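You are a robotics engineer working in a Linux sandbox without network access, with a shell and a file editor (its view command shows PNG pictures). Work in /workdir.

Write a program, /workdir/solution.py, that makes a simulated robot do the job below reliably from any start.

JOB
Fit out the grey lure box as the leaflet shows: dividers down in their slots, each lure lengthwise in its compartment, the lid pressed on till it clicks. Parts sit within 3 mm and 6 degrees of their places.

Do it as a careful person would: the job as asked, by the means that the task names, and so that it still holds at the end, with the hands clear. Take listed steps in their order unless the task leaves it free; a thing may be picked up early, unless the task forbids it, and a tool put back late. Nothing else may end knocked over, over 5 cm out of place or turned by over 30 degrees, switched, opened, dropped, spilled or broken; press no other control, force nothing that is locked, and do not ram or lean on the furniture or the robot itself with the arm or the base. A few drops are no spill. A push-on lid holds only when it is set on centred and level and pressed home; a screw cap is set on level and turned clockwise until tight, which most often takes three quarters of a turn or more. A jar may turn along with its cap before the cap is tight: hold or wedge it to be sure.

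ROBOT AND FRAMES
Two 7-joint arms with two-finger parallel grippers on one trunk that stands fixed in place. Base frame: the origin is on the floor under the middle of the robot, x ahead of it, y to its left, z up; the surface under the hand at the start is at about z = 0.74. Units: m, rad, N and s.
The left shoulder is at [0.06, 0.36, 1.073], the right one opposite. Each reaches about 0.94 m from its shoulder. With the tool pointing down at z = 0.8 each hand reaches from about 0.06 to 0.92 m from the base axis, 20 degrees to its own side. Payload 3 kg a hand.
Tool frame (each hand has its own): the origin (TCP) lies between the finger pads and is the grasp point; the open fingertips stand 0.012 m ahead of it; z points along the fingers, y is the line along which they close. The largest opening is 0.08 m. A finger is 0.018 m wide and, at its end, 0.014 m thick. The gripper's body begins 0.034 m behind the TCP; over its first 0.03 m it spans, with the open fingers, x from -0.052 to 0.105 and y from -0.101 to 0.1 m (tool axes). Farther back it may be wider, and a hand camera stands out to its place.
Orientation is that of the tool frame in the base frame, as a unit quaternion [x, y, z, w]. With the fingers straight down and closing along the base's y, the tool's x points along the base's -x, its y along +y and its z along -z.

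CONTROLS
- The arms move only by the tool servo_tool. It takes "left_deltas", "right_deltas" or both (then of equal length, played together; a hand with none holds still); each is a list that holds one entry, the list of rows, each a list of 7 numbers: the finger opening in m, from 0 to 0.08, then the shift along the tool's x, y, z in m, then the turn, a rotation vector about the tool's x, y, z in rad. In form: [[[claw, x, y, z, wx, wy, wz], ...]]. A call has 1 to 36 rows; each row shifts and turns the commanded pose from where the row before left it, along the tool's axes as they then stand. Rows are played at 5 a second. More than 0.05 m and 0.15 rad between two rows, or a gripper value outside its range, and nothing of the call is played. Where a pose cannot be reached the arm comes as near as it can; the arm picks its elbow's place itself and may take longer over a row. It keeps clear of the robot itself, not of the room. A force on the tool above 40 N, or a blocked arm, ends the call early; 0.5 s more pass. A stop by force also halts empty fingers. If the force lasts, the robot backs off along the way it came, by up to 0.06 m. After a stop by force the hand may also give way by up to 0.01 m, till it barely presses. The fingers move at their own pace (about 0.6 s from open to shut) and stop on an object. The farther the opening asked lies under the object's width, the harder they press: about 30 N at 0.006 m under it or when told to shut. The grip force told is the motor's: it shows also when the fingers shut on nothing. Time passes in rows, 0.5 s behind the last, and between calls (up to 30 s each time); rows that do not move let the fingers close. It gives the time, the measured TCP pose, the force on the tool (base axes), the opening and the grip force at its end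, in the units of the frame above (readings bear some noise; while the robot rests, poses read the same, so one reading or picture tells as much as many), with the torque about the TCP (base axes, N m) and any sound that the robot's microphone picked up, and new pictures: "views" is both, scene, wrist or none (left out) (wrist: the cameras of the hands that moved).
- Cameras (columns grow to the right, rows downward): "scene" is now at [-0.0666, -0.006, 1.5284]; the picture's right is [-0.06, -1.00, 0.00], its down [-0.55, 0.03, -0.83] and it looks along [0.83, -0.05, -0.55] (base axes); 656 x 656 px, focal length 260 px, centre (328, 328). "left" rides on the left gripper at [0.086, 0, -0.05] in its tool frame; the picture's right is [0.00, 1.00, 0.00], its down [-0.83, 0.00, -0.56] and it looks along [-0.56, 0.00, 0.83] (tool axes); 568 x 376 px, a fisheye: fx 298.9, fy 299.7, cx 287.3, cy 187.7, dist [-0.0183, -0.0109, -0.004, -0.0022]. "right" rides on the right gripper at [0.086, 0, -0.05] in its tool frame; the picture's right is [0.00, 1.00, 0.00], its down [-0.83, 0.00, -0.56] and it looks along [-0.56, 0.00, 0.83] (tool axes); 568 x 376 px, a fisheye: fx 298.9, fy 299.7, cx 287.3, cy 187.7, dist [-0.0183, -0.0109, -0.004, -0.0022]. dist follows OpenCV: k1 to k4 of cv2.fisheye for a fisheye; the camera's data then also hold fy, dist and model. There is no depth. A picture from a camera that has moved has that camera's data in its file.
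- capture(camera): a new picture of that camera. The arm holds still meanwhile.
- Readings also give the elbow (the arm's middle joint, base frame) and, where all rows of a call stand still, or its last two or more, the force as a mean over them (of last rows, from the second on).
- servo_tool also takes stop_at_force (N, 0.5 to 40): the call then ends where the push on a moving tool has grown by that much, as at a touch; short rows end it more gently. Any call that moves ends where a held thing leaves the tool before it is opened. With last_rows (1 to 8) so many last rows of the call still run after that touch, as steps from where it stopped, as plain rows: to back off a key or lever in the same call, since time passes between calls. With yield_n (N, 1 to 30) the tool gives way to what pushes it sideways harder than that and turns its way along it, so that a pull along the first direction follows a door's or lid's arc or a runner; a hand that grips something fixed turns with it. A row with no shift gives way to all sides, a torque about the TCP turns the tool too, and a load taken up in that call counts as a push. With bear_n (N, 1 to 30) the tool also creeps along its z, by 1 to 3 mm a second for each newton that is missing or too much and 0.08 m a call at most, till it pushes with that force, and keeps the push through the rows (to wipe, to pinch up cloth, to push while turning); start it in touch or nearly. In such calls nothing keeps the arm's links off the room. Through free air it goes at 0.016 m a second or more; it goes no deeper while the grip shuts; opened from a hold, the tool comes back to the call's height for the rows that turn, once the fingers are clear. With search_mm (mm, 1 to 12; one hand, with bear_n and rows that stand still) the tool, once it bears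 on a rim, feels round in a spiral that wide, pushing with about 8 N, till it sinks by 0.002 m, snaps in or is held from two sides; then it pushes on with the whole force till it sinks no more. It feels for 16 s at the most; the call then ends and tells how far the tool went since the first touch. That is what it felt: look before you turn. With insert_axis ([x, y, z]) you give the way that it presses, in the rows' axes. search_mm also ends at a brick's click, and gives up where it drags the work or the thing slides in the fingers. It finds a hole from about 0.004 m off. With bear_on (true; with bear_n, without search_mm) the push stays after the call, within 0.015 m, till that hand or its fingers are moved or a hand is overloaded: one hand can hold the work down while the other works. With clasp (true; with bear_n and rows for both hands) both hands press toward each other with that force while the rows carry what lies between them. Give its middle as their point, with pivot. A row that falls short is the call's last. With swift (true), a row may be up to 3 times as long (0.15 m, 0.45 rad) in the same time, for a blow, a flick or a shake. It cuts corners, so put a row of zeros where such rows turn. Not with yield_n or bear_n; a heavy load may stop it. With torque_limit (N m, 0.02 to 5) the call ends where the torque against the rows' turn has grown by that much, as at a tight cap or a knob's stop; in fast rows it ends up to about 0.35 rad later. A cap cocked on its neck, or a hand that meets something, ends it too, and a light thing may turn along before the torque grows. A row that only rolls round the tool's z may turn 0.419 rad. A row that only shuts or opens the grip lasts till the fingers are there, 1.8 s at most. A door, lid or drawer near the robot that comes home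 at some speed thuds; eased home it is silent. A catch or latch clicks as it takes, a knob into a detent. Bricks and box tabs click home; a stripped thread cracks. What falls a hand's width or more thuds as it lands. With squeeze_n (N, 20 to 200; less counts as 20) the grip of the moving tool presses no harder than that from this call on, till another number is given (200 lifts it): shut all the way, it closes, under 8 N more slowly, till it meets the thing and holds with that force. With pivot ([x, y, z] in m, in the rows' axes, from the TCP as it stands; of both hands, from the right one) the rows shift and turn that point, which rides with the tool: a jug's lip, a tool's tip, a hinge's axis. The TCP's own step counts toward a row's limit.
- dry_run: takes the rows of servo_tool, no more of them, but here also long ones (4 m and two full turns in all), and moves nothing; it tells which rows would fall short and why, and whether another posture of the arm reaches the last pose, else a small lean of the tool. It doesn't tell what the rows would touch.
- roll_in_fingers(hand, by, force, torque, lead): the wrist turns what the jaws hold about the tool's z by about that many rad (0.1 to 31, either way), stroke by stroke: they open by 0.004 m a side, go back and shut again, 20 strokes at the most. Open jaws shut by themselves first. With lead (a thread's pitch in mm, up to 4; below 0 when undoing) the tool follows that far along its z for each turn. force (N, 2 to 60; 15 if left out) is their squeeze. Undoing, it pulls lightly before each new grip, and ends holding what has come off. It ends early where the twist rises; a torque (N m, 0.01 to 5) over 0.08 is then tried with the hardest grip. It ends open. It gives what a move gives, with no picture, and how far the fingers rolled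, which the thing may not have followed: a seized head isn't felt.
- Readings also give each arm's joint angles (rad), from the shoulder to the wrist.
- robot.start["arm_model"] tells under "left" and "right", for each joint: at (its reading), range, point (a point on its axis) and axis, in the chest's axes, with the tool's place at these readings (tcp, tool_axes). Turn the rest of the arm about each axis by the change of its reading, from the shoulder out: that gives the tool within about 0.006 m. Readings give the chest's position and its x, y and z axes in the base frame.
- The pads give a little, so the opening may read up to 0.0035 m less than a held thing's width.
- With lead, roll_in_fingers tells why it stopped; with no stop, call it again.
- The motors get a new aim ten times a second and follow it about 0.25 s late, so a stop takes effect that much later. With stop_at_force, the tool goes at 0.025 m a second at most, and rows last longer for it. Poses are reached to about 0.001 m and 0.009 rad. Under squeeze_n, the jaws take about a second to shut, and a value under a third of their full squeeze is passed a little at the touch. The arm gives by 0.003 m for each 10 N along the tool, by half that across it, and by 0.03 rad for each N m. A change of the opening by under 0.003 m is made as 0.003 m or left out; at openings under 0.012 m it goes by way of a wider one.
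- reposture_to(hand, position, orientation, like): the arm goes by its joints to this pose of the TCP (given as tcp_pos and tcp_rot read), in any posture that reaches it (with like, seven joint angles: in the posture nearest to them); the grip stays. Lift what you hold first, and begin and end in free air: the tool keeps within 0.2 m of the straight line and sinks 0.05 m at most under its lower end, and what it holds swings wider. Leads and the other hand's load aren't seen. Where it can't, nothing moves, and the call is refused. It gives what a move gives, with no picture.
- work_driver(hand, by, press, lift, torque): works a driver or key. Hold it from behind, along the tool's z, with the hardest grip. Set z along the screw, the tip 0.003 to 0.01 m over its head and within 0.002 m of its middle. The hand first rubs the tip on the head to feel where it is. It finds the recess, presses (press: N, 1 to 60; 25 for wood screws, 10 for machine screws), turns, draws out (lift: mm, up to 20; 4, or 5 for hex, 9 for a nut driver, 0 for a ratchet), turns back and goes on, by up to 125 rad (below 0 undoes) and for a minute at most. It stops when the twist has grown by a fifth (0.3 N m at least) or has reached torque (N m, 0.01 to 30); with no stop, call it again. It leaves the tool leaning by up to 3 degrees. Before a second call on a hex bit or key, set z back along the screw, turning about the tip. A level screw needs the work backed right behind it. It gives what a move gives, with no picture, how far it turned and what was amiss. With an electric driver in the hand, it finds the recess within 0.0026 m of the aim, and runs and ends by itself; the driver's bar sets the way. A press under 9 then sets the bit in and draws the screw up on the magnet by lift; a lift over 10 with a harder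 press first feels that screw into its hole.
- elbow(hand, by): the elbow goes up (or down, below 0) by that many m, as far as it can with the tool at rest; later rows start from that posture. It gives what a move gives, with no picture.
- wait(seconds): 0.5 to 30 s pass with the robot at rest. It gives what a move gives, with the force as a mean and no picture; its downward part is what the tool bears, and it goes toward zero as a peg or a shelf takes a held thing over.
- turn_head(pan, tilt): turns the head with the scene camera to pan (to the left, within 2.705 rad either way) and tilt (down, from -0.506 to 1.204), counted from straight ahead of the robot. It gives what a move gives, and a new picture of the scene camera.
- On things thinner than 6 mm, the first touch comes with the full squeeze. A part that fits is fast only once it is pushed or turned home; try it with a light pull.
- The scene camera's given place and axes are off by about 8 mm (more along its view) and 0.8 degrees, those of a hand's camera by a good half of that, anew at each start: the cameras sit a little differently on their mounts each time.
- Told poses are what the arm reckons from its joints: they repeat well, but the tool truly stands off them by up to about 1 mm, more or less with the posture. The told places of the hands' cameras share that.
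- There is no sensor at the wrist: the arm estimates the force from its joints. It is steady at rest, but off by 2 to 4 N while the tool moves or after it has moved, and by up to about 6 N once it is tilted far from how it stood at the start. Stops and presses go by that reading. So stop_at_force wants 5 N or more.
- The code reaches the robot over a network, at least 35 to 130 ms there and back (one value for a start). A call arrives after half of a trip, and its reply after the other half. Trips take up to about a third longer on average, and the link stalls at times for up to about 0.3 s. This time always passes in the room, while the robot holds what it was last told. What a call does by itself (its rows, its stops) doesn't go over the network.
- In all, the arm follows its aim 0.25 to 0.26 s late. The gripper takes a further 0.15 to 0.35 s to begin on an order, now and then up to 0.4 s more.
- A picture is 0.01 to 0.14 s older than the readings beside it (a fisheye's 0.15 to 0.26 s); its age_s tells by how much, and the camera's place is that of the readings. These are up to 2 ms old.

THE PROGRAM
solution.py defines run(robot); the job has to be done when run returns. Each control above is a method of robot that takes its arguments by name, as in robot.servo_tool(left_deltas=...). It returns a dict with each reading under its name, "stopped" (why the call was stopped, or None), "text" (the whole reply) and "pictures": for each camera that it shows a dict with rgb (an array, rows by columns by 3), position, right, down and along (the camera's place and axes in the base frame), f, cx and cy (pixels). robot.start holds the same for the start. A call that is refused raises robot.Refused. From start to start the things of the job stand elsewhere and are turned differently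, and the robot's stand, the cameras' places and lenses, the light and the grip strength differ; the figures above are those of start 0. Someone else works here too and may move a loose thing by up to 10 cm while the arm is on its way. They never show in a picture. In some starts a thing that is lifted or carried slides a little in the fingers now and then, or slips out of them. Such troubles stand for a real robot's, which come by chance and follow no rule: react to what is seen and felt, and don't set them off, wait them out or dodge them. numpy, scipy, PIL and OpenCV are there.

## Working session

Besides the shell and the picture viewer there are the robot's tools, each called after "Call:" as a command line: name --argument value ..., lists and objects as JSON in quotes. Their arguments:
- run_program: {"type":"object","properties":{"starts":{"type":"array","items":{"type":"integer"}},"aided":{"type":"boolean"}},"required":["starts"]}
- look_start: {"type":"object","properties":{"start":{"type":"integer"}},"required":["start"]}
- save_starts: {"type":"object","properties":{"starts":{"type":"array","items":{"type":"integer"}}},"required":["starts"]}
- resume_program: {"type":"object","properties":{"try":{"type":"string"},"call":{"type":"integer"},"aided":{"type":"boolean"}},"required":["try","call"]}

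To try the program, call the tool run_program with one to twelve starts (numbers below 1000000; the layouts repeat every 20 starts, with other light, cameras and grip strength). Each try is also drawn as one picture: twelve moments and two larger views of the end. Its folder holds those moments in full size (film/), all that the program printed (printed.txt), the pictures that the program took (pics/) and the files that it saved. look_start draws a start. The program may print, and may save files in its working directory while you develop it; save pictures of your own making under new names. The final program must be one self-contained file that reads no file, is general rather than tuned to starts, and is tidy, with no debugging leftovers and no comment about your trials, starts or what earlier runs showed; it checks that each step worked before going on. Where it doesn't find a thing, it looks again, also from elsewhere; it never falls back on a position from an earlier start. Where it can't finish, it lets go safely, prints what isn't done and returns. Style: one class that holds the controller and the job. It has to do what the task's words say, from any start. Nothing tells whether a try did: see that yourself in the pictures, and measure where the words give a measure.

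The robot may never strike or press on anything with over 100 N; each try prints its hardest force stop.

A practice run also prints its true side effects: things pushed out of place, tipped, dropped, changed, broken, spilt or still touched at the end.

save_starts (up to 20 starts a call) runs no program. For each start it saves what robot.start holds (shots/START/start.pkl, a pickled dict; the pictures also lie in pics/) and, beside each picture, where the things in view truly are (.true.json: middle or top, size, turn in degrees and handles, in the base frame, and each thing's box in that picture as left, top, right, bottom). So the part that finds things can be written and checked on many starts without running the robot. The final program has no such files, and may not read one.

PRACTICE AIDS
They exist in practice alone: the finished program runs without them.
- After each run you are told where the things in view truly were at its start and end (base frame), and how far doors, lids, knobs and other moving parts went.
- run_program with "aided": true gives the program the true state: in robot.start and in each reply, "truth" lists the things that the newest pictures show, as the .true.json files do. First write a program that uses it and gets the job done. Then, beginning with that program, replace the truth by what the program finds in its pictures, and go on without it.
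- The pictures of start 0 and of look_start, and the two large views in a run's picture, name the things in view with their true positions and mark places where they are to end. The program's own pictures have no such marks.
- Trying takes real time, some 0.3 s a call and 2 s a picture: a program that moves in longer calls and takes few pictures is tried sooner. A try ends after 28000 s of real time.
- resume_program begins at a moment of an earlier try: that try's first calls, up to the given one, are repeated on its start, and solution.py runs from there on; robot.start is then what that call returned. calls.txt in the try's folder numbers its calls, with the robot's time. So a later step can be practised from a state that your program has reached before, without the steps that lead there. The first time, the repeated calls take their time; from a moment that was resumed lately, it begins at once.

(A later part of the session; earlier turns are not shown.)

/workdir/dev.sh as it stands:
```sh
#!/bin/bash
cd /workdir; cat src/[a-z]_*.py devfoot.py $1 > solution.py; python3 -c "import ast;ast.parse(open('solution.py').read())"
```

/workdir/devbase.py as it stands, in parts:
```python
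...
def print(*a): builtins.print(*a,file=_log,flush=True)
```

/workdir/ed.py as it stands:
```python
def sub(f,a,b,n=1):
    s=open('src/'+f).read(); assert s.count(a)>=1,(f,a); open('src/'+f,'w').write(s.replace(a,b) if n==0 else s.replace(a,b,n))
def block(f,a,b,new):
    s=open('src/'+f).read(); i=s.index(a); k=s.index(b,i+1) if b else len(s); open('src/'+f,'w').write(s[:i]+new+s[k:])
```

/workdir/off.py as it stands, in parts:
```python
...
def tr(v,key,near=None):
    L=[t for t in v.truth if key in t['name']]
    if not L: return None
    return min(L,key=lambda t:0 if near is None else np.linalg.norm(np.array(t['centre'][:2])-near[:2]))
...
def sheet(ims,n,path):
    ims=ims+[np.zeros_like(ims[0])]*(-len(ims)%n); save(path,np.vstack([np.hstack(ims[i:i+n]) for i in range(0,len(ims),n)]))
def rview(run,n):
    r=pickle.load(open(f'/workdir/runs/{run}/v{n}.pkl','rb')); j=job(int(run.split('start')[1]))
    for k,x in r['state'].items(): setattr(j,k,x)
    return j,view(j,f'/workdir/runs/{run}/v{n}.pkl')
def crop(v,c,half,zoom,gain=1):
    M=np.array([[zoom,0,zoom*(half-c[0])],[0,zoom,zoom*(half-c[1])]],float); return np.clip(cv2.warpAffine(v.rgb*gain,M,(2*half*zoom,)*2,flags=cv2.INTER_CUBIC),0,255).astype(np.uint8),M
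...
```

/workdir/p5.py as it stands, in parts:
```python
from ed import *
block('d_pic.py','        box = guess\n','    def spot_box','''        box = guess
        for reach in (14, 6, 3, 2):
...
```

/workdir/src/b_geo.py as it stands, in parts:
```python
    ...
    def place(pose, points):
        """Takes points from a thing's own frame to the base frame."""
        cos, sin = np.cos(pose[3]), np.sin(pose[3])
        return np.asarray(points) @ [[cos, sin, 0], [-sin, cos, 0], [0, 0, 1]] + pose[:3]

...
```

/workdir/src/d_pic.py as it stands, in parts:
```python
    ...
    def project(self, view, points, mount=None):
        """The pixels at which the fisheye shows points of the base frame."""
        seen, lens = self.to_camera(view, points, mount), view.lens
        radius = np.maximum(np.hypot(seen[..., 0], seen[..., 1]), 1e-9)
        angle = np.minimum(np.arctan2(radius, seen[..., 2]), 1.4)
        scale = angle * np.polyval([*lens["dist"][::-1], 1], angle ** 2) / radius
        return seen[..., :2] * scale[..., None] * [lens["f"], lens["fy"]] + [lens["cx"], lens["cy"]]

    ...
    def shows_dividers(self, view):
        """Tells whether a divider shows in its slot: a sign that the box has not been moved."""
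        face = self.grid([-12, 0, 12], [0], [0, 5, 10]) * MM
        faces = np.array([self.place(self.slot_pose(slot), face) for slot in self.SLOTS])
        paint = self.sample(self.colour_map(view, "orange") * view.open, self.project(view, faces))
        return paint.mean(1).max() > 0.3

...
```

```bash
cd /workdir && python3 - <<'E'
from ed import *
sub('d_pic.py','return paint.mean(1).max() > 0.3','return paint.mean(1).max() > 0.1')
E
./dev.sh; cat > sum.py <<'E'
import sys,glob,re
for f in sorted(glob.glob(f'runs/{sys.argv[1]}_start*/log.txt'),key=lambda f:int(f.split('start')[1].split('/')[0])):
    L=open(f).read().split('\n'); n=lambda k:sum(k in l for l in L)
    print(f.split('/')[1],'drags',n('> drag'),'sweeps',n('> sweep'),'rolls',n('> roll_over'),'room',n('> make_room'),'|',open(f.replace('log','printed')).read().strip().replace('\n',' | ').replace('Trouble: ','')[:600])
E
```

```text
(no output)
```

Call:
run_program --starts '[2,3,11,15]' --aided true

```text
start 2: the program ran to its end; ended at 719 s after 474 calls; force stops 0; side effects: none; picture: runs/029_start2/film.png
truly, at the start (base frame, m): orange divider middle [0.408, -0.165, 0.771], turned -90.0 degrees; orange divider middle [0.408, -0.207, 0.771], turned -90.0 degrees; orange divider middle [0.408, -0.249, 0.771], turned -90.0 degrees; orange divider middle [0.408, -0.291, 0.771], turned -90.0 degrees; green minnow lure middle [0.53, -0.195, 0.762], turned -75.0 degrees; blue minnow lure middle [0.605, 0.06, 0.762], turned -75.0 degrees; pink popper lure middle [0.475, -0.195, 0.763], turned -88.0 degrees; purple pencil lure middle [0.605, -0.07, 0.762], turned -75.0 degrees; red crankbait lure middle [0.475, -0.305, 0.763], turned -81.0 degrees; yellow crankbait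 lure middle [0.625, 0.17, 0.763], turned -81.0 degrees; black crankbait lure middle [0.585, -0.195, 0.763], turned -81.0 degrees; clear lid middle [0.466, 0.24, 0.767], turned -14.0 degrees; lure box leaflet middle [0.819, 0.022, 0.873], turned -88.0 degrees; grey lure box middle [0.475, 0.0, 0.771], turned -90.0 degrees; lure packing board middle [0.52, 0.0, 0.753], turned -90.0 degrees
truly, at the end (base frame, m): orange divider middle [0.473, 0.0, 0.772], turned -90.0 degrees; orange divider middle [0.429, -0.035, 0.772], turned -90.0 degrees; orange divider middle [0.408, -0.237, 0.765], turned 90.0 degrees; orange divider middle [0.43, 0.035, 0.772], turned -90.0 degrees; green minnow lure middle [0.53, -0.195, 0.762], turned -75.0 degrees; blue minnow lure middle [0.605, 0.06, 0.762], turned -75.0 degrees; pink popper lure middle [0.475, -0.195, 0.763], turned -88.0 degrees; purple pencil lure middle [0.605, -0.07, 0.762], turned -75.0 degrees; red crankbait lure middle [0.475, -0.305, 0.763], turned -81.0 degrees; yellow crankbait lure middle [0.625, 0.17, 0.763], turned -81.0 degrees; black crankbait lure middle [0.585, -0.195, 0.763], turned -81.0 degrees; clear lid middle [0.466, 0.24, 0.767], turned -14.0 degrees
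Trouble: the divider left the fingers
Trouble: no loose divider is in sight
Trouble: no loose divider is in sight
Trouble: no loose divider is in sight
Trouble: no loose divider is in sight
Trouble: no loose divider is in sight
Trouble: no loose divider is in sight
Trouble: no loose divider is in sight
Trouble: no loose divider is in sight
Trouble: no loose divider is in sight
Trouble: no loose divider is in sight
Trouble: no loose divider is in sight
Trouble: no loose divider is in sight
Trouble: no loose divider is in sight
Trouble: no loose divider is in sight
Trouble: no loose divider is in sight
Trouble: no loose divider is in sight
Not done: divider 4, the purple lure, the blue lure, the black lure, the green lure, the pink lure, the red lure, the yellow lure, centring the purple lure, centring the blue lure, centring the black lure, centring the green lure, centring the pink lure, centring the red lure, centring the yellow lure, the lid

start 3: the program ran to its end; ended at 399 s after 310 calls; force stops 0; side effects: none; picture: runs/029_start3/film.png
truly, at the start (base frame, m): orange divider middle [0.508, -0.165, 0.771], turned -90.0 degrees; orange divider middle [0.508, -0.207, 0.771], turned -90.0 degrees; orange divider middle [0.508, -0.249, 0.771], turned -90.0 degrees; orange divider middle [0.508, -0.291, 0.771], turned -90.0 degrees; green minnow lure middle [0.63, -0.195, 0.762], turned -76.0 degrees; blue minnow lure middle [0.705, 0.06, 0.762], turned -76.0 degrees; pink popper lure middle [0.575, -0.195, 0.763], turned -88.0 degrees; purple pencil lure middle [0.705, -0.07, 0.762], turned -76.0 degrees; red crankbait lure middle [0.575, -0.305, 0.763], turned -81.0 degrees; yellow crankbait lure middle [0.725, 0.17, 0.763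], turned -81.0 degrees; black crankbait lure middle [0.685, -0.195, 0.763], turned -81.0 degrees; clear lid middle [0.58, 0.252, 0.767], turned -90.0 degrees; grey lure box middle [0.575, 0.0, 0.771], turned -90.0 degrees; lure packing board middle [0.62, 0.0, 0.753], turned -90.0 degrees; lure box leaflet middle [0.919, -0.03, 0.873], turned -82.0 degrees
truly, at the end (base frame, m): orange divider middle [0.618, -0.001, 0.772], turned -90.0 degrees; orange divider middle [0.529, -0.037, 0.772], turned -90.0 degrees; orange divider middle [0.53, 0.034, 0.772], turned -90.0 degrees; orange divider middle [0.574, -0.001, 0.772], turned -90.0 degrees; green minnow lure middle [0.619, 0.052, 0.766], turned -72.0 degrees; blue minnow lure middle [0.616, -0.051, 0.768], turned -1.0 degrees; pink popper lure middle [0.573, 0.05, 0.767], turned -88.0 degrees; purple pencil lure middle [0.574, -0.054, 0.766], turned -72.0 degrees; red crankbait lure middle [0.53, 0.07, 0.767], turned -77.0 degrees; yellow crankbait lure middle [0.529, -0.001, 0.767], turned -79.0 degrees; black crankbait lure middle [0.53, -0.073, 0.767], turned -79.0 degrees; clear lid middle [0.574, -0.001, 0.794], turned -90.0 degrees
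The box is fitted out.

start 11: the program ran to its end; ended at 1144 s after 658 calls; force stops 0; side effects: none; picture: runs/029_start11/film.png
truly, at the start (base frame, m): orange divider middle [0.558, -0.065, 0.771], turned -90.0 degrees; orange divider middle [0.558, -0.107, 0.771], turned -90.0 degrees; orange divider middle [0.558, -0.149, 0.771], turned -90.0 degrees; orange divider middle [0.558, -0.191, 0.771], turned -90.0 degrees; green minnow lure middle [0.68, -0.095, 0.762], turned -71.0 degrees; blue minnow lure middle [0.755, 0.16, 0.762], turned -71.0 degrees; pink popper lure middle [0.625, -0.095, 0.763], turned -87.0 degrees; purple pencil lure middle [0.755, 0.03, 0.762], turned -70.0 degrees; red crankbait lure middle [0.625, -0.205, 0.763], turned -78.0 degrees; yellow crankbait lure middle [0.775, 0.27, 0.763], turned -78.0 degrees; black crankbait lure middle [0.735, -0.095, 0.763], turned -78.0 degrees; clear lid middle [0.555, 0.401, 0.765], turned -86.0 degrees; grey lure box middle [0.625, 0.1, 0.771], turned -90.0 degrees; lure packing board middle [0.67, 0.1, 0.753], turned -90.0 degrees
truly, at the end (base frame, m): orange divider middle [0.558, -0.064, 0.772], turned -90.0 degrees; orange divider middle [0.562, -0.071, 0.771], turned -90.0 degrees; orange divider middle [0.58, 0.066, 0.772], turned -90.0 degrees; orange divider middle [0.581, 0.136, 0.772], turned -90.0 degrees; green minnow lure middle [0.68, -0.095, 0.762], turned -71.0 degrees; blue minnow lure middle [0.755, 0.16, 0.762], turned -71.0 degrees; pink popper lure middle [0.625, -0.095, 0.763], turned -87.0 degrees; purple pencil lure middle [0.755, 0.03, 0.762], turned -71.0 degrees; red crankbait lure middle [0.625, -0.205, 0.763], turned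 -78.0 degrees; yellow crankbait lure middle [0.775, 0.27, 0.763], turned -78.0 degrees; black crankbait lure middle [0.735, -0.095, 0.763], turned -78.0 degrees; clear lid middle [0.555, 0.401, 0.765], turned -86.0 degrees
Trouble: the divider left the fingers
Trouble: no loose divider is in sight
Trouble: no loose divider is in sight
Trouble: no loose divider is in sight
Trouble: no loose divider is in sight
Trouble: no loose divider is in sight
Trouble: no loose divider is in sight
Trouble: no loose divider is in sight
Trouble: no loose divider is in sight
Trouble: no loose divider is in sight
Trouble: no loose divider is in sight
Trouble: no loose divider is in sight
Trouble: no loose divider is in sight
Trouble: no loose divider is in sight
Trouble: no loose divider is in sight
Trouble: no loose divider is in sight
Trouble: no loose divider is in sight
Trouble: the arm fell short
Trouble: the arm fell short
Trouble: the arm fell short
Trouble: the arm fell short
Trouble: the arm fell short
Trouble: the arm fell short
Trouble: the arm fell short
Trouble: the arm fell short
Trouble: the arm fell short
Trouble: the arm fell short
Trouble: the arm fell short
Trouble: the arm fell short
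Trouble: the arm fell short
Trouble: the arm fell short
Trouble: the arm fell short
Trouble: the arm fell short
Not done: divider 3, divider 4, the purple lure, the blue lure, the black lure, the green lure, the pink lure, the red lure, the yellow lure, centring the purple lure, centring the blue lure, centring the black lure, centring the green lure, centring the pink lure, centring the red lure, centring the yellow lure, the lid

start 15: the program ran to its end; ended at 506 s after 375 calls; force stops 1, the hardest at 40 N; side effects: none; picture: runs/029_start15/film.png
truly, at the start (base frame, m): orange divider middle [0.558, -0.065, 0.771], turned -90.0 degrees; orange divider middle [0.558, -0.107, 0.771], turned -90.0 degrees; orange divider middle [0.558, -0.149, 0.771], turned -90.0 degrees; orange divider middle [0.558, -0.191, 0.771], turned -90.0 degrees; green minnow lure middle [0.68, -0.095, 0.762], turned -73.0 degrees; blue minnow lure middle [0.755, 0.16, 0.762], turned -73.0 degrees; pink popper lure middle [0.625, -0.095, 0.763], turned -88.0 degrees; purple pencil lure middle [0.755, 0.03, 0.762], turned -73.0 degrees; red crankbait lure middle [0.625, -0.205, 0.763], turned -79.0 degrees; yellow crankbait lure middle [0.775, 0.27, 0.763], turned -79.0 degrees; black crankbait lure middle [0.735, -0.095, 0.763], turned -79.0 degrees; clear lid middle [0.585, 0.425, 0.767], turned -81.0 degrees; grey lure box middle [0.625, 0.1, 0.771], turned -90.0 degrees; lure packing board middle [0.67, 0.1, 0.753], turned -90.0 degrees
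truly, at the end (base frame, m): orange divider middle [0.666, 0.1, 0.772], turned -90.0 degrees; orange divider middle [0.578, 0.065, 0.772], turned -90.0 degrees; orange divider middle [0.578, 0.135, 0.772], turned -90.0 degrees; orange divider middle [0.623, 0.1, 0.772], turned -90.0 degrees; green minnow lure middle [0.667, 0.152, 0.766], turned -74.0 degrees; blue minnow lure middle [0.667, 0.046, 0.766], turned -75.0 degrees; pink popper lure middle [0.623, 0.153, 0.767], turned -89.0 degrees; purple pencil lure middle [0.622, 0.047, 0.766], turned -74.0 degrees; red crankbait lure middle [0.579, 0.171, 0.767], turned -79.0 degrees; yellow crankbait lure middle [0.579, 0.1, 0.767], turned -79.0 degrees; black crankbait lure middle [0.578, 0.029, 0.767], turned -81.0 degrees; clear lid middle [0.622, 0.1, 0.794], turned -90.0 degrees
Trouble: the fingers missed the blue
Trouble: the red left the fingers
The box is fitted out.
```

```bash
cd /workdir && for s in 2 11; do grep -n -B9 -A12 "left the fingers" runs/029_start$s/log.txt | cut -c1-210 | head -26; echo; done; grep -n -m3 -B8 "fell short" runs/029_start11/log.txt | cut -c1-200 | head -30
```

```text
17-> set_divider ((-44.5, -35.3)) t 36.1 left
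18- > divider_is_down ((-44.5, -35.3)) t 36.1 left
19-  - see_box (v10) = None [474.   -0.  789.3] yaw -0.12 TRUE est-true [ 0.  -0.   1.3] rel.b
20- < divider_is_down  = True 
21-< set_divider  = True 
22-> set_divider ((-44.5, 35.3)) t 37.3 left
23- - find (divider) = [ -73.3 -247.2  771.5  179.7] 
24- - pick_up (divider, [ -73.3 -247.2  771.5  179.7]) = [ -66.2 -249.4  771.5  179.4] gap 0.0020
25- * play stopped in row 3 (left hand): the held thing left the tool; the commanded pose is now the measured one [] [ -66.5 -249.7  824.7   -0.8   -0.1   -0.3] 0.0
26:! set_divider the divider left the fingers
27-> withdraw () t 48.2 left
28-> find_box () t 54.0 left
29-< find_box  = v14 
30-> set_divider ((-44.5, 35.3)) t 57.4 left
31- - find (divider) = [ -72.1 -288.7  771.5   -0.3] 
32- - pick_up (divider, [ -72.1 -288.7  771.5   -0.3]) = [ -66.  -291.1  771.5   -0.6] gap 0.0020
33- - see_box (v18) = None [473.6  -0.5 789.5] yaw -0.04 TRUE est-true [-0.4 -0.5  1.5] rel.b
34- - divider_foot (v18, 0.0262) = [ 0.3 -0.1 26.2] TRUE est-true [-0.2 -0.6  0.1] rel.box [-45.  36.] yaw -90.0 tilt 1 z [0.797, 0.827]
35- - lower (0.7807, 6) = True at [-44.   35.2 784.2  -0.1  -0.1  -0.1] F [0.4, 0.1, 0.8] 
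36- > divider_is_down ((-44.5, 35.3)) t 78.7 left
37-  - see_box (v19) = None [473.7  -0.3 788.7] yaw -0.03 TRUE est-true [-0.3 -0.3  0.7] rel.b
38- < divider_is_down  = True 

16- - lower (0.7819, 6) = True at [-44.  -35.1 785.    0.    0.1   0.3] F [-0.9, -1.6, 3.7] 
17- > divider_is_down ((-44.5, -35.3)) t 38.1 left
18-  - see_box (v11) = None [624.5 101.2 789.6] yaw -0.23 TRUE est-true [0.5 1.2 1.6] rel.box 
19- < divider_is_down  = True 
20-< set_divider  = True 
21-> set_divider ((-44.5, 35.3)) t 39.3 left
22- - find (divider) = [ -66.8 -206.5  771.5   -1.4] 
23- - pick_up (divider, [ -66.8 -206.5  771.5   -1.4]) = [ -66.1 -208.3  771.5   -1.4] gap 0.0020
24- * play stopped in row 3 (left hand): the held thing left the tool; the commanded pose is now the measured one [] [ -57.5 -111.9  822.5   -1.1    0.     0. ] 0.0
25:! set_divider the divider left the fingers
26-> withdraw () t 50.5 left
27-> find_box () t 55.2 left
28-< find_box  = v14 
29-> set_divider ((-44.5, 35.3)) t 58.4 left
30-  > find_box () t 69.1 right
31-   - see_box (v21) = None [625.2 100.6 788.3] yaw 0.26 TRUE est-true [1.2 0.6 0.3] rel.box 
32-  < find_box  = v21 
33- - find (divider) = [ -68.1 -292.2  771.5  180.2] 
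34- - pick_up (divider, [ -68.1 -292.2  771.5  180.2]) = [ -67.3 -291.6  771.5  181.1] gap 0.0020
35- - see_box (v24) = None [624.6 100.1 788.4] yaw 0.21 TRUE est-true [0.6 0.1 0.4] rel.box 
36- - divider_foot (v24, 0.0263) = [ 0.2 -0.1 26.3] TRUE est-true [ 0.1 -1.2 -0.3] rel.box [-44.  37.] yaw -90.0 tilt 0 z [0.799, 0.828]
37- - lower (0.7797, 6) = True at [-43.5  34.9 784.1   0.3   0.   -0.1] F [-2.1, 0.6, 1.2] 

131-< find_box  = v185 
132-> set_divider ((44.5, 0)) t 909.0 left
133- ! find no loose divider is in sight
134-! set_divider no loose divider is in sight
135-> withdraw () t 956.5 left
136-> find_box () t 960.4 left
137-< find_box  = v196 
138-> set_divider ((0, 0)) t 964.1 left
139: ! find the arm fell short
140:! set_divider the arm fell short
141-> withdraw () t 969.9 left
142-> find_box () t 974.7 left
143-< find_box  = v198 
144-> set_divider ((0, 0)) t 977.8 left
145: ! find the arm fell short
```

```bash
cd /workdir && grep -n -B8 -A14 "missed the blue" runs/029_start15/log.txt | cut -c1-230 | head -44; grep -n "40 N" runs/029_start15/log.txt | cut -c1-300; grep -n -A5 "centre_lure (blue" runs/029_start3/log.txt | cut -c1-220
```

```text
62- - seat_in_hand (v35, purple, [5.4 0.4 5.4 0. ]) = [ 4.5 -0.3  5.4  0. ] TRUE est-true [ 0.4 -0.6  0.5] rel.box [130. -70.] yaw -23.0 tilt 90 z [0.754, 0.771]
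63- - seat_in_hand (v36, purple, [ 4.5 -0.3  5.4  0. ], [-0. -0. -0.  0.  0.  0.  0.]) = [ 5.3 -0.3  5.4  0. ] TRUE est-true [ 0.2 -1.  -0. ] rel.box [ -2. -52.] yaw -117.0 tilt 90 z [0.8, 0.818]
64- - see_box (v37) = None [621.4  99.6 790. ] yaw -0.01 TRUE est-true [-1.6 -0.4  2. ] rel.b
65- - packed_lure (v37, purple) = [ -0.8 -52.1 768.5 -89.3] err [-0.8  0.9  0.   0.7] TRUE est-true [-1.3  0.4  2.5] rel.box [ -1. -53.] yaw 87.0 tilt 90 z [0.758, 0.775]
66-< pack_lure  = True 
67-> pack_lure (blue) t 149.0 left
68- - find (blue) = [133.8  60.7 762.  -89.9] 
69-  * play stopped in row 1 (left hand): the force on the tool passed its limit at 40 N (the readings are from after the stop); the commanded pose is now the measured one [] [132.2  49.3 767.9 -89.8   0.1  -0.2] 0.0281
70: ! pick_up the fingers missed the blue
71:! pack_lure the fingers missed the blue
72-> withdraw () t 158.7 left
73-> find_box () t 164.5 left
74-< find_box  = v40 
75-> pack_lure (blue) t 167.5 left
76- - find (blue) = [131.3  61.7 762.  -89.9] 
77- - pick_up (blue, [131.3  61.7 762.  -89.9]) = [130.7  61.5 762.  -89.8] gap 0.0202
78- - seat_in_hand (v43, blue, [9.9 0.2 6.3 0. ]) = [9.1 0.3 6.3 0. ] TRUE est-true [ 0.4 -1.   0. ] rel.box [130.  60.] yaw 60.0 tilt 90 z [0.754, 0.77]
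79- - seat_in_hand (v44, blue, [9.1 0.3 6.3 0. ], [-0. -0. -0.  0.  0.  0.  0.]) = [10.3  0.   6.3  0. ] TRUE est-true [0.2 0.  0. ] rel.box [ 43. -54.] yaw 165.0 tilt 90 z [0.8, 0.816]
80- - see_box (v45) = None [622.6  99.9 790.3] yaw -0.14 TRUE est-true [-0.4 -0.1  2.3] rel.b
81- - packed_lure (v45, blue) = [ 43.7 -55.2 768.3 -90.5] err [-0.7 -2.1 -0.  -0.3] TRUE est-true [0.3 0.7 2.3] rel.box [ 43. -56.] yaw -93.0 tilt 90 z [0.758, 0.774]
82-< pack_lure  = True 
83-> pack_lure (black) t 189.7 left
84- - find (black) = [ 112.8 -193.8  763.   -89.2] 
85- - pick_up (black, [ 112.8 -193.8  763.   -89.2]) = [ 112.2 -192.2  763.   -91.1] gap 0.0235
69:  * play stopped in row 1 (left hand): the force on the tool passed its limit at 40 N (the readings are from after the stop); the commanded pose is now the measured one [] [132.2  49.3 767.9 -89.8   0.1  -0.2] 0.0281
122:> centre_lure (blue) t 299.1 left
123- - see_box (v67) = None [572.9  -1.2 788.5] yaw 0.18 TRUE est-true [-1.1 -0.2  0.5] rel.b
124- - packed_lure (v67, blue) = [ 47.6 -49.  766.5 254.6] err [  2.9   3.9   0.  344.4] TRUE est-true [ 1.5 -0.2 -1.5] rel.box [ 45. -49.] yaw -16.0 tilt 90 z [0.758, 0.779]
125- > drag (blue, [ 47.6 -49.  766.5 254.6], [ 44.7 -52.9 766.5 270.2]) t 300.3 left
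126-  - lower (0.7815, 5, 0.003) = True at [ 46.1 -50.9 791.3  -7.6   0.2  -0. ] F [2.1, 0.2, 1.5] 
127- < drag  = True 
--
129:> centre_lure (blue) t 308.5 left
130- - see_box (v68) = None [573.1  -0.9 789.1] yaw 0.11 TRUE est-true [-0.9  0.1  1.1] rel.b
131- - packed_lure (v68, blue) = [ 44.6 -55.3 767.1 -88.4] err [ 0.  -2.4 -0.   1.4] TRUE est-true [ 1.7 -2.2 -0.9] rel.box [ 42. -53.] yaw 0.0 tilt 90 z [0.758, 0.779]
132- > drag (blue, [ 44.6 -55.3 767.1 -88.4], [ 44.6 -52.9 767.1 -89.9]) t 309.8 left
133-  - lower (0.7821, 5, 0.003) = True at [ 44.3 -55.  791.5   0.7   0.2   0. ] F [1.2, 0.8, 1.2] 
134- < drag  = True 
--
136:> centre_lure (blue) t 317.7 left
137- - see_box (v69) = None [573.4  -0.4 789. ] yaw 0.22 TRUE est-true [-0.6  0.6  1. ] rel.b
138- - packed_lure (v69, blue) = [ 44.6 -53.6 767.  -89. ] err [-0.1 -0.8  0.   0.7] TRUE est-true [ 2. -3. -1.] rel.box [ 42. -50.] yaw -1.0 tilt 90 z [0.758, 0.779]
139- - is_belly_up (v69, blue, [ 44.6 -53.6 767.  -89. ]) = False 
140-< centre_lure  = True 
141-> centre_lure (black) t 318.8 left
```

```bash
cd /workdir && sed -n 1,16p runs/029_start11/log.txt | cut -c1-200; sed -n 38,50p runs/029_start11/log.txt | cut -c1-200; cat > t37.py <<'E'
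from off import *
ims=[]
for run,ns in (('029_start2',(14,15,16)),('029_start11',(14,15,16))):
    for n in ns:
        j,v=rview(run,n); T=[t for t in v.truth if 'orange' in t['name']]
        print(run,n,[((np.array(t['centre'])-j.box[:3]*[1,1,0])*1000,t['yaw'],t['tilt'],t['foot_top_z']) for t in T])
        c=j.project(v,j.place(j.box,[[-0.067,-0.21,-0.02]]))[0]
        ims.append(crop(v,c,85,3)[0])
sheet(ims,3,'v/o.png')
E
python3 t37.py
```

```text
> survey () t 0.0 left
 > find_box () t 7.0 left
  - see_box (v5) = None [626.2  99.3 790.5] yaw -0.25 TRUE est-true [ 1.2 -0.7  2.5] rel.b
 < find_box  = v5 
 - spot_board (v5) = [ 49.   -2.2 754.   -0.2] 
< survey  = True 
> set_divider ((-44.5, -35.3)) t 16.2 left
 - find (divider) = [ -68.6 -247.5  771.5  179.6] 
 - pick_up (divider, [ -68.6 -247.5  771.5  179.6]) = [ -68.  -248.9  771.5  179. ] gap 0.0020
 - see_box (v8) = None [623.4 100.7 790. ] yaw 0.47 TRUE est-true [-1.6  0.7  2. ] rel.b
 - divider_foot (v8, 0.0267) = [ 0.6 -0.1 26.7] TRUE est-true [ 0.1 -0.4  0.3] rel.box [-45. -35.] yaw -90.0 tilt 0 z [0.798, 0.827]
 - see_box (v9) = None [624.  100.8 790.5] yaw -0.15 TRUE est-true [-1.   0.8  2.5] rel.b
 - divider_foot (v9, 0.0267) = [ 0.6 -0.1 26.7] TRUE est-true [ 0.3 -0.5  0.5] rel.box [-45. -35.] yaw -90.0 tilt 0 z [0.794, 0.823]
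 - see_box (v10) = None [624.3 100.5 790.2] yaw -0.22 TRUE est-true [-0.7  0.5  2.2] rel.b
 - divider_foot (v10, 0.0267) = [ 0.6 -0.1 26.7] TRUE est-true [0.3 0.1 0.3] rel.box [-46. -34.] yaw -90.0 tilt 0 z [0.794, 0.823]
 - lower (0.7819, 6) = True at [-44.  -35.1 785.    0.    0.1   0.3] F [-0.9, -1.6, 3.7] 
 > divider_is_down ((-44.5, 35.3)) t 98.5 right
  - see_box (v25) = None [624.2 100.4 788.6] yaw 0.09 TRUE est-true [0.2 0.4 0.6] rel.box 
 < divider_is_down  = True 
< set_divider  = True 
> set_divider ((0, 0)) t 99.9 right
 ! find no loose divider is in sight
! set_divider no loose divider is in sight
> withdraw () t 151.3 left
> find_box () t 155.3 left
< find_box  = v36 
> set_divider ((0, 0)) t 158.4 left
 ! find no loose divider is in sight
! set_divider no loose divider is in sight
029_start2 14 [(array([ -66.03, -165.  ,  771.  ]), -90.0, 0, [0.757, 0.786]), (array([-44.03, -35.  , 772.  ]), -90.0, 0, [0.758, 0.787]), (array([ -66.03, -237.  ,  765.  ]), 90.0, 117, [0.757, 0.773]), (array([ -66.03, -291.  ,  771.  ]), -90.0, 0, [0.757, 0.786])]
029_start2 15 [(array([ -66.07, -164.66,  771.  ]), -90.0, 0, [0.757, 0.786]), (array([-44.07, -34.66, 772.  ]), -90.0, 0, [0.758, 0.787]), (array([ -66.07, -236.66,  765.  ]), 90.0, 117, [0.757, 0.773]), (array([ -66.07, -290.66,  771.  ]), -90.0, 0, [0.757, 0.786])]
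029_start2 16 [(array([ -66.07, -164.66,  771.  ]), -90.0, 0, [0.757, 0.786]), (array([-44.07, -34.66, 772.  ]), -90.0, 0, [0.758, 0.787]), (array([ -66.07, -236.66,  765.  ]), 90.0, 117, [0.757, 0.773]), (array([ -66.07, -290.66,  771.  ]), -90.0, 0, [0.757, 0.786])]
029_start11 14 [(array([ -66.48, -165.15,  772.  ]), -90.0, 2, [0.757, 0.786]), (array([ -62.48, -172.15,  771.  ]), -90.0, 21, [0.757, 0.785]), (array([-44.48, -35.15, 772.  ]), -90.0, 0, [0.758, 0.787]), (array([ -66.48, -292.15,  771.  ]), -90.0, 0, [0.757, 0.786])]
029_start11 15 [(array([ -66.53, -163.76,  772.  ]), -90.0, 2, [0.757, 0.786]), (array([ -62.53, -170.76,  771.  ]), -90.0, 21, [0.757, 0.785]), (array([-44.53, -33.76, 772.  ]), -90.0, 0, [0.758, 0.787]), (array([ -66.53, -290.76,  771.  ]), -90.0, 0, [0.757, 0.786])]
029_start11 16 [(array([ -66.53, -163.76,  772.  ]), -90.0, 2, [0.757, 0.786]), (array([ -62.53, -170.76,  771.  ]), -90.0, 21, [0.757, 0.785]), (array([-44.53, -33.76, 772.  ]), -90.0, 0, [0.758, 0.787]), (array([ -66.53, -290.76,  771.  ]), -90.0, 0, [0.757, 0.786])]
```

View /workdir/v/o.png

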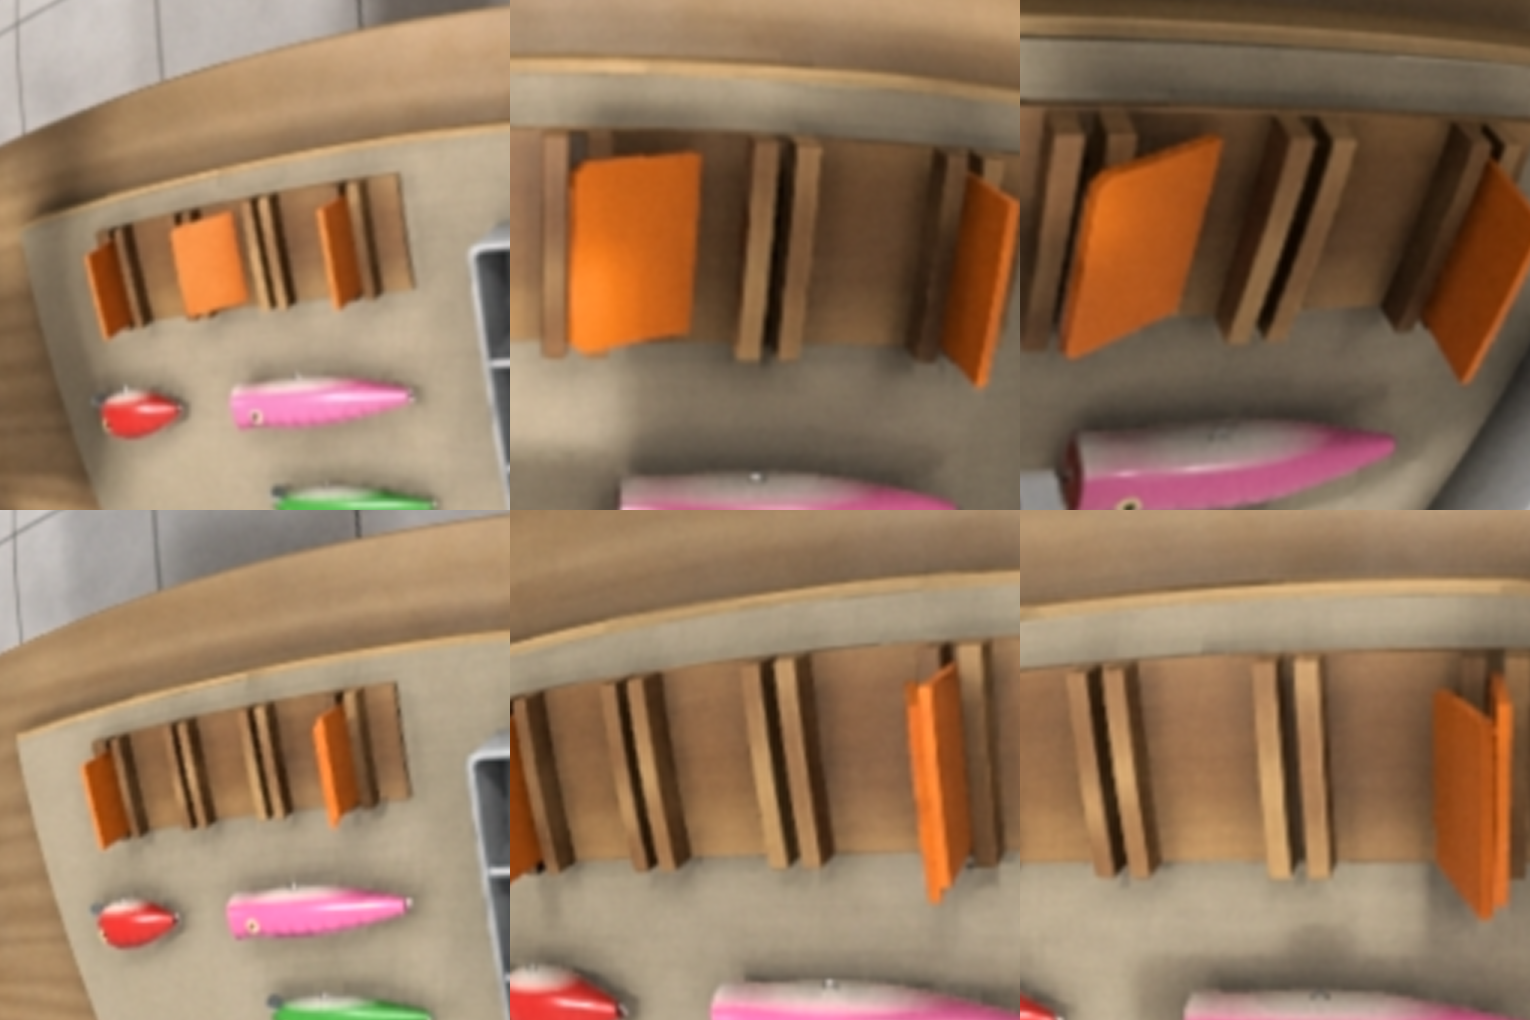

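```bash
cd /workdir && grep -n "15[5-9]\.[0-9] s" runs/029_start15/calls.txt; cat > solution.py <<'E'
def run(robot):
    print("\n".join(l for l in robot.start["text"].split("\n") if not l.startswith(("right","chest","head"))))
    print([t for t in robot.start.get("truth",[]) if "blue" in t["name"] or "leaflet" in t["name"]])
E
cat > t38.py <<'E'
from off import *
ims=[]
for n in (39,42):
    j,v=rview('029_start15',n); ims.append(np.clip(v.rgb,0,255).astype(np.uint8)); print(v.pose, tr(v,'blue'), tr(v,'leaflet'))
sheet(ims,2,'v/o.png')
E
python3 t38.py
```

```text
122:122 157.7 s servo_tool
123:123 158.7 s servo_tool
124:124 159.6 s servo_tool
[ 0.76  0.15  0.82 -1.57 -0.    0.  ] {'name': 'blue minnow lure', 'centre': [0.755, 0.16, 0.762], 'size': [0.016, 0.021, 0.087], 'yaw': -72.0, 'tilt': 90, 'foot_top_z': [0.754, 0.77]} {'name': 'lure box leaflet', 'centre': [0.942, 0.154, 0.873], 'size': [0.42, 0.193, 0.265], 'yaw': -87.0, 'tilt': 0, 'foot_top_z': [0.74, 1.005]}
[ 0.75  0.15  0.82 -1.57 -0.    0.  ] {'name': 'blue minnow lure', 'centre': [0.754, 0.16, 0.762], 'size': [0.016, 0.021, 0.087], 'yaw': -72.0, 'tilt': 90, 'foot_top_z': [0.754, 0.77]} {'name': 'lure box leaflet', 'centre': [0.942, 0.154, 0.873], 'size': [0.42, 0.193, 0.265], 'yaw': -87.0, 'tilt': 0, 'foot_top_z': [0.74, 1.005]}
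```

View /workdir/v/o.png

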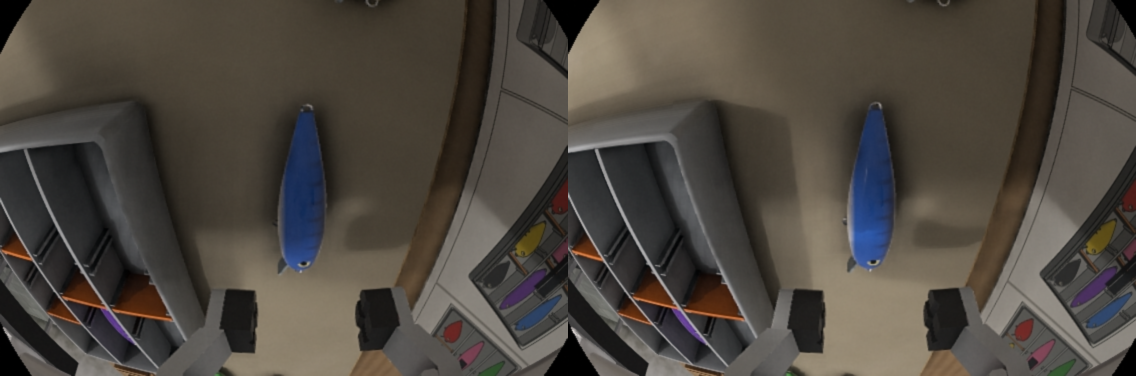

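Call:
resume_program --try "029_start15" --call 122

```text
start 15: the program ran to its end; ended at 158 s after 0 calls; force stops 0; side effects: lure board is still touched; picture: runs/030_start15/film.png
truly, at the start (base frame, m): orange divider middle [0.558, -0.065, 0.771], turned -90.0 degrees; orange divider middle [0.558, -0.107, 0.771], turned -90.0 degrees; orange divider middle [0.558, -0.149, 0.771], turned -90.0 degrees; orange divider middle [0.558, -0.191, 0.771], turned -90.0 degrees; green minnow lure middle [0.68, -0.095, 0.762], turned -73.0 degrees; blue minnow lure middle [0.755, 0.16, 0.762], turned -73.0 degrees; pink popper lure middle [0.625, -0.095, 0.763], turned -88.0 degrees; purple pencil lure middle [0.755, 0.03, 0.762], turned -73.0 degrees; red crankbait lure middle [0.625, -0.205, 0.763], turned -79.0 degrees; yellow crankbait lure middle [0.775, 0.27, 0.763], turned -79.0 degrees; black crankbait lure middle [0.735, -0.095, 0.763], turned -79.0 degrees; clear lid middle [0.585, 0.425, 0.767], turned -81.0 degrees; grey lure box middle [0.625, 0.1, 0.771], turned -90.0 degrees; lure packing board middle [0.67, 0.1, 0.753], turned -90.0 degrees
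truly, at the end (base frame, m): orange divider middle [0.667, 0.099, 0.772], turned -90.0 degrees; orange divider middle [0.578, 0.065, 0.772], turned -90.0 degrees; orange divider middle [0.578, 0.134, 0.772], turned -90.0 degrees; orange divider middle [0.623, 0.1, 0.772], turned -90.0 degrees; green minnow lure middle [0.68, -0.095, 0.762], turned -62.0 degrees; blue minnow lure middle [0.755, 0.16, 0.762], turned -62.0 degrees; pink popper lure middle [0.625, -0.095, 0.763], turned -87.0 degrees; purple pencil lure middle [0.622, 0.047, 0.766], turned -64.0 degrees; red crankbait lure middle [0.625, -0.205, 0.763], turned -60.0 degrees; yellow crankbait lure middle [0.775, 0.27, 0.763], turned -60.0 degrees; black crankbait lure middle [0.735, -0.095, 0.763], turned -60.0 degrees; clear lid middle [0.585, 0.425, 0.767], turned -81.0 degrees; lure packing board middle [0.67, 0.1, 0.753], turned -90.0 degrees; grey lure box middle [0.623, 0.1, 0.771], turned -90.0 degrees; lure box leaflet middle [0.942, 0.154, 0.873], turned -87.0 degrees
time_s: 157.7
left_tcp_pos: [0.7545, 0.1488, 0.7679]
left_tcp_rot: [0.706, 0.708, 0.002, -0.001]
left_force: [0.4, 1.3, 5.1]
left_ft_torque: [-0.25, -0.07, 0.06]
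left_finger_gap: 0.0363
left_grip_force: 0.1
left_joint angles: [-0.01, 1.019, 0.403, 1.37, -0.469, 0.846, -1.035]
left_elbow: [0.3688, 0.3309, 1.1741]
left joints allow a turn about the tool's z of: [2.793, -3.665]
[]
```

Call:
resume_program --try "029_start15" --call 123

```text
start 15: the program ran to its end; ended at 159 s after 0 calls; force stops 1, the hardest at 40 N; side effects: none; picture: runs/031_start15/film.png
truly, at the start (base frame, m): orange divider middle [0.558, -0.065, 0.771], turned -90.0 degrees; orange divider middle [0.558, -0.107, 0.771], turned -90.0 degrees; orange divider middle [0.558, -0.149, 0.771], turned -90.0 degrees; orange divider middle [0.558, -0.191, 0.771], turned -90.0 degrees; green minnow lure middle [0.68, -0.095, 0.762], turned -73.0 degrees; blue minnow lure middle [0.755, 0.16, 0.762], turned -73.0 degrees; pink popper lure middle [0.625, -0.095, 0.763], turned -88.0 degrees; purple pencil lure middle [0.755, 0.03, 0.762], turned -73.0 degrees; red crankbait lure middle [0.625, -0.205, 0.763], turned -79.0 degrees; yellow crankbait lure middle [0.775, 0.27, 0.763], turned -79.0 degrees; black crankbait lure middle [0.735, -0.095, 0.763], turned -79.0 degrees; clear lid middle [0.585, 0.425, 0.767], turned -81.0 degrees; grey lure box middle [0.625, 0.1, 0.771], turned -90.0 degrees; lure packing board middle [0.67, 0.1, 0.753], turned -90.0 degrees
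truly, at the end (base frame, m): orange divider middle [0.667, 0.099, 0.772], turned -90.0 degrees; orange divider middle [0.578, 0.065, 0.772], turned -90.0 degrees; orange divider middle [0.578, 0.134, 0.772], turned -90.0 degrees; orange divider middle [0.623, 0.1, 0.772], turned -90.0 degrees; green minnow lure middle [0.68, -0.095, 0.762], turned -93.0 degrees; blue minnow lure middle [0.754, 0.16, 0.762], turned -94.0 degrees; pink popper lure middle [0.625, -0.095, 0.763], turned -90.0 degrees; purple pencil lure middle [0.622, 0.047, 0.766], turned -82.0 degrees; red crankbait lure middle [0.625, -0.205, 0.763], turned -93.0 degrees; yellow crankbait lure middle [0.775, 0.27, 0.763], turned -93.0 degrees; black crankbait lure middle [0.735, -0.095, 0.763], turned -93.0 degrees; clear lid middle [0.585, 0.425, 0.767], turned -81.0 degrees; lure packing board middle [0.67, 0.1, 0.753], turned -90.0 degrees; grey lure box middle [0.623, 0.1, 0.771], turned -90.0 degrees; lure box leaflet middle [0.942, 0.154, 0.873], turned -87.0 degrees
time_s: 158.7
left_tcp_pos: [0.7537, 0.1489, 0.7678]
left_tcp_rot: [0.706, 0.708, -0.001, -0.002]
left_force: [-2.8, 2.0, 3.1]
left_mean force: [-0.42, 1.6, 6.76]
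left_ft_torque: [0.01, -0.4, -0.01]
left_finger_gap: 0.0281
left_grip_force: 0.1
left_joint angles: [-0.012, 1.019, 0.407, 1.368, -0.466, 0.852, -1.038]
left_elbow: [0.369, 0.331, 1.1739]
left joints allow a turn about the tool's z of: [2.793, -3.665]
stops so far: 1, the hardest at 40 N
stopped in row 1 (left hand): the force on the tool passed its limit at 40 N (the readings are from after the stop); the commanded pose is now the measured one
[]
```

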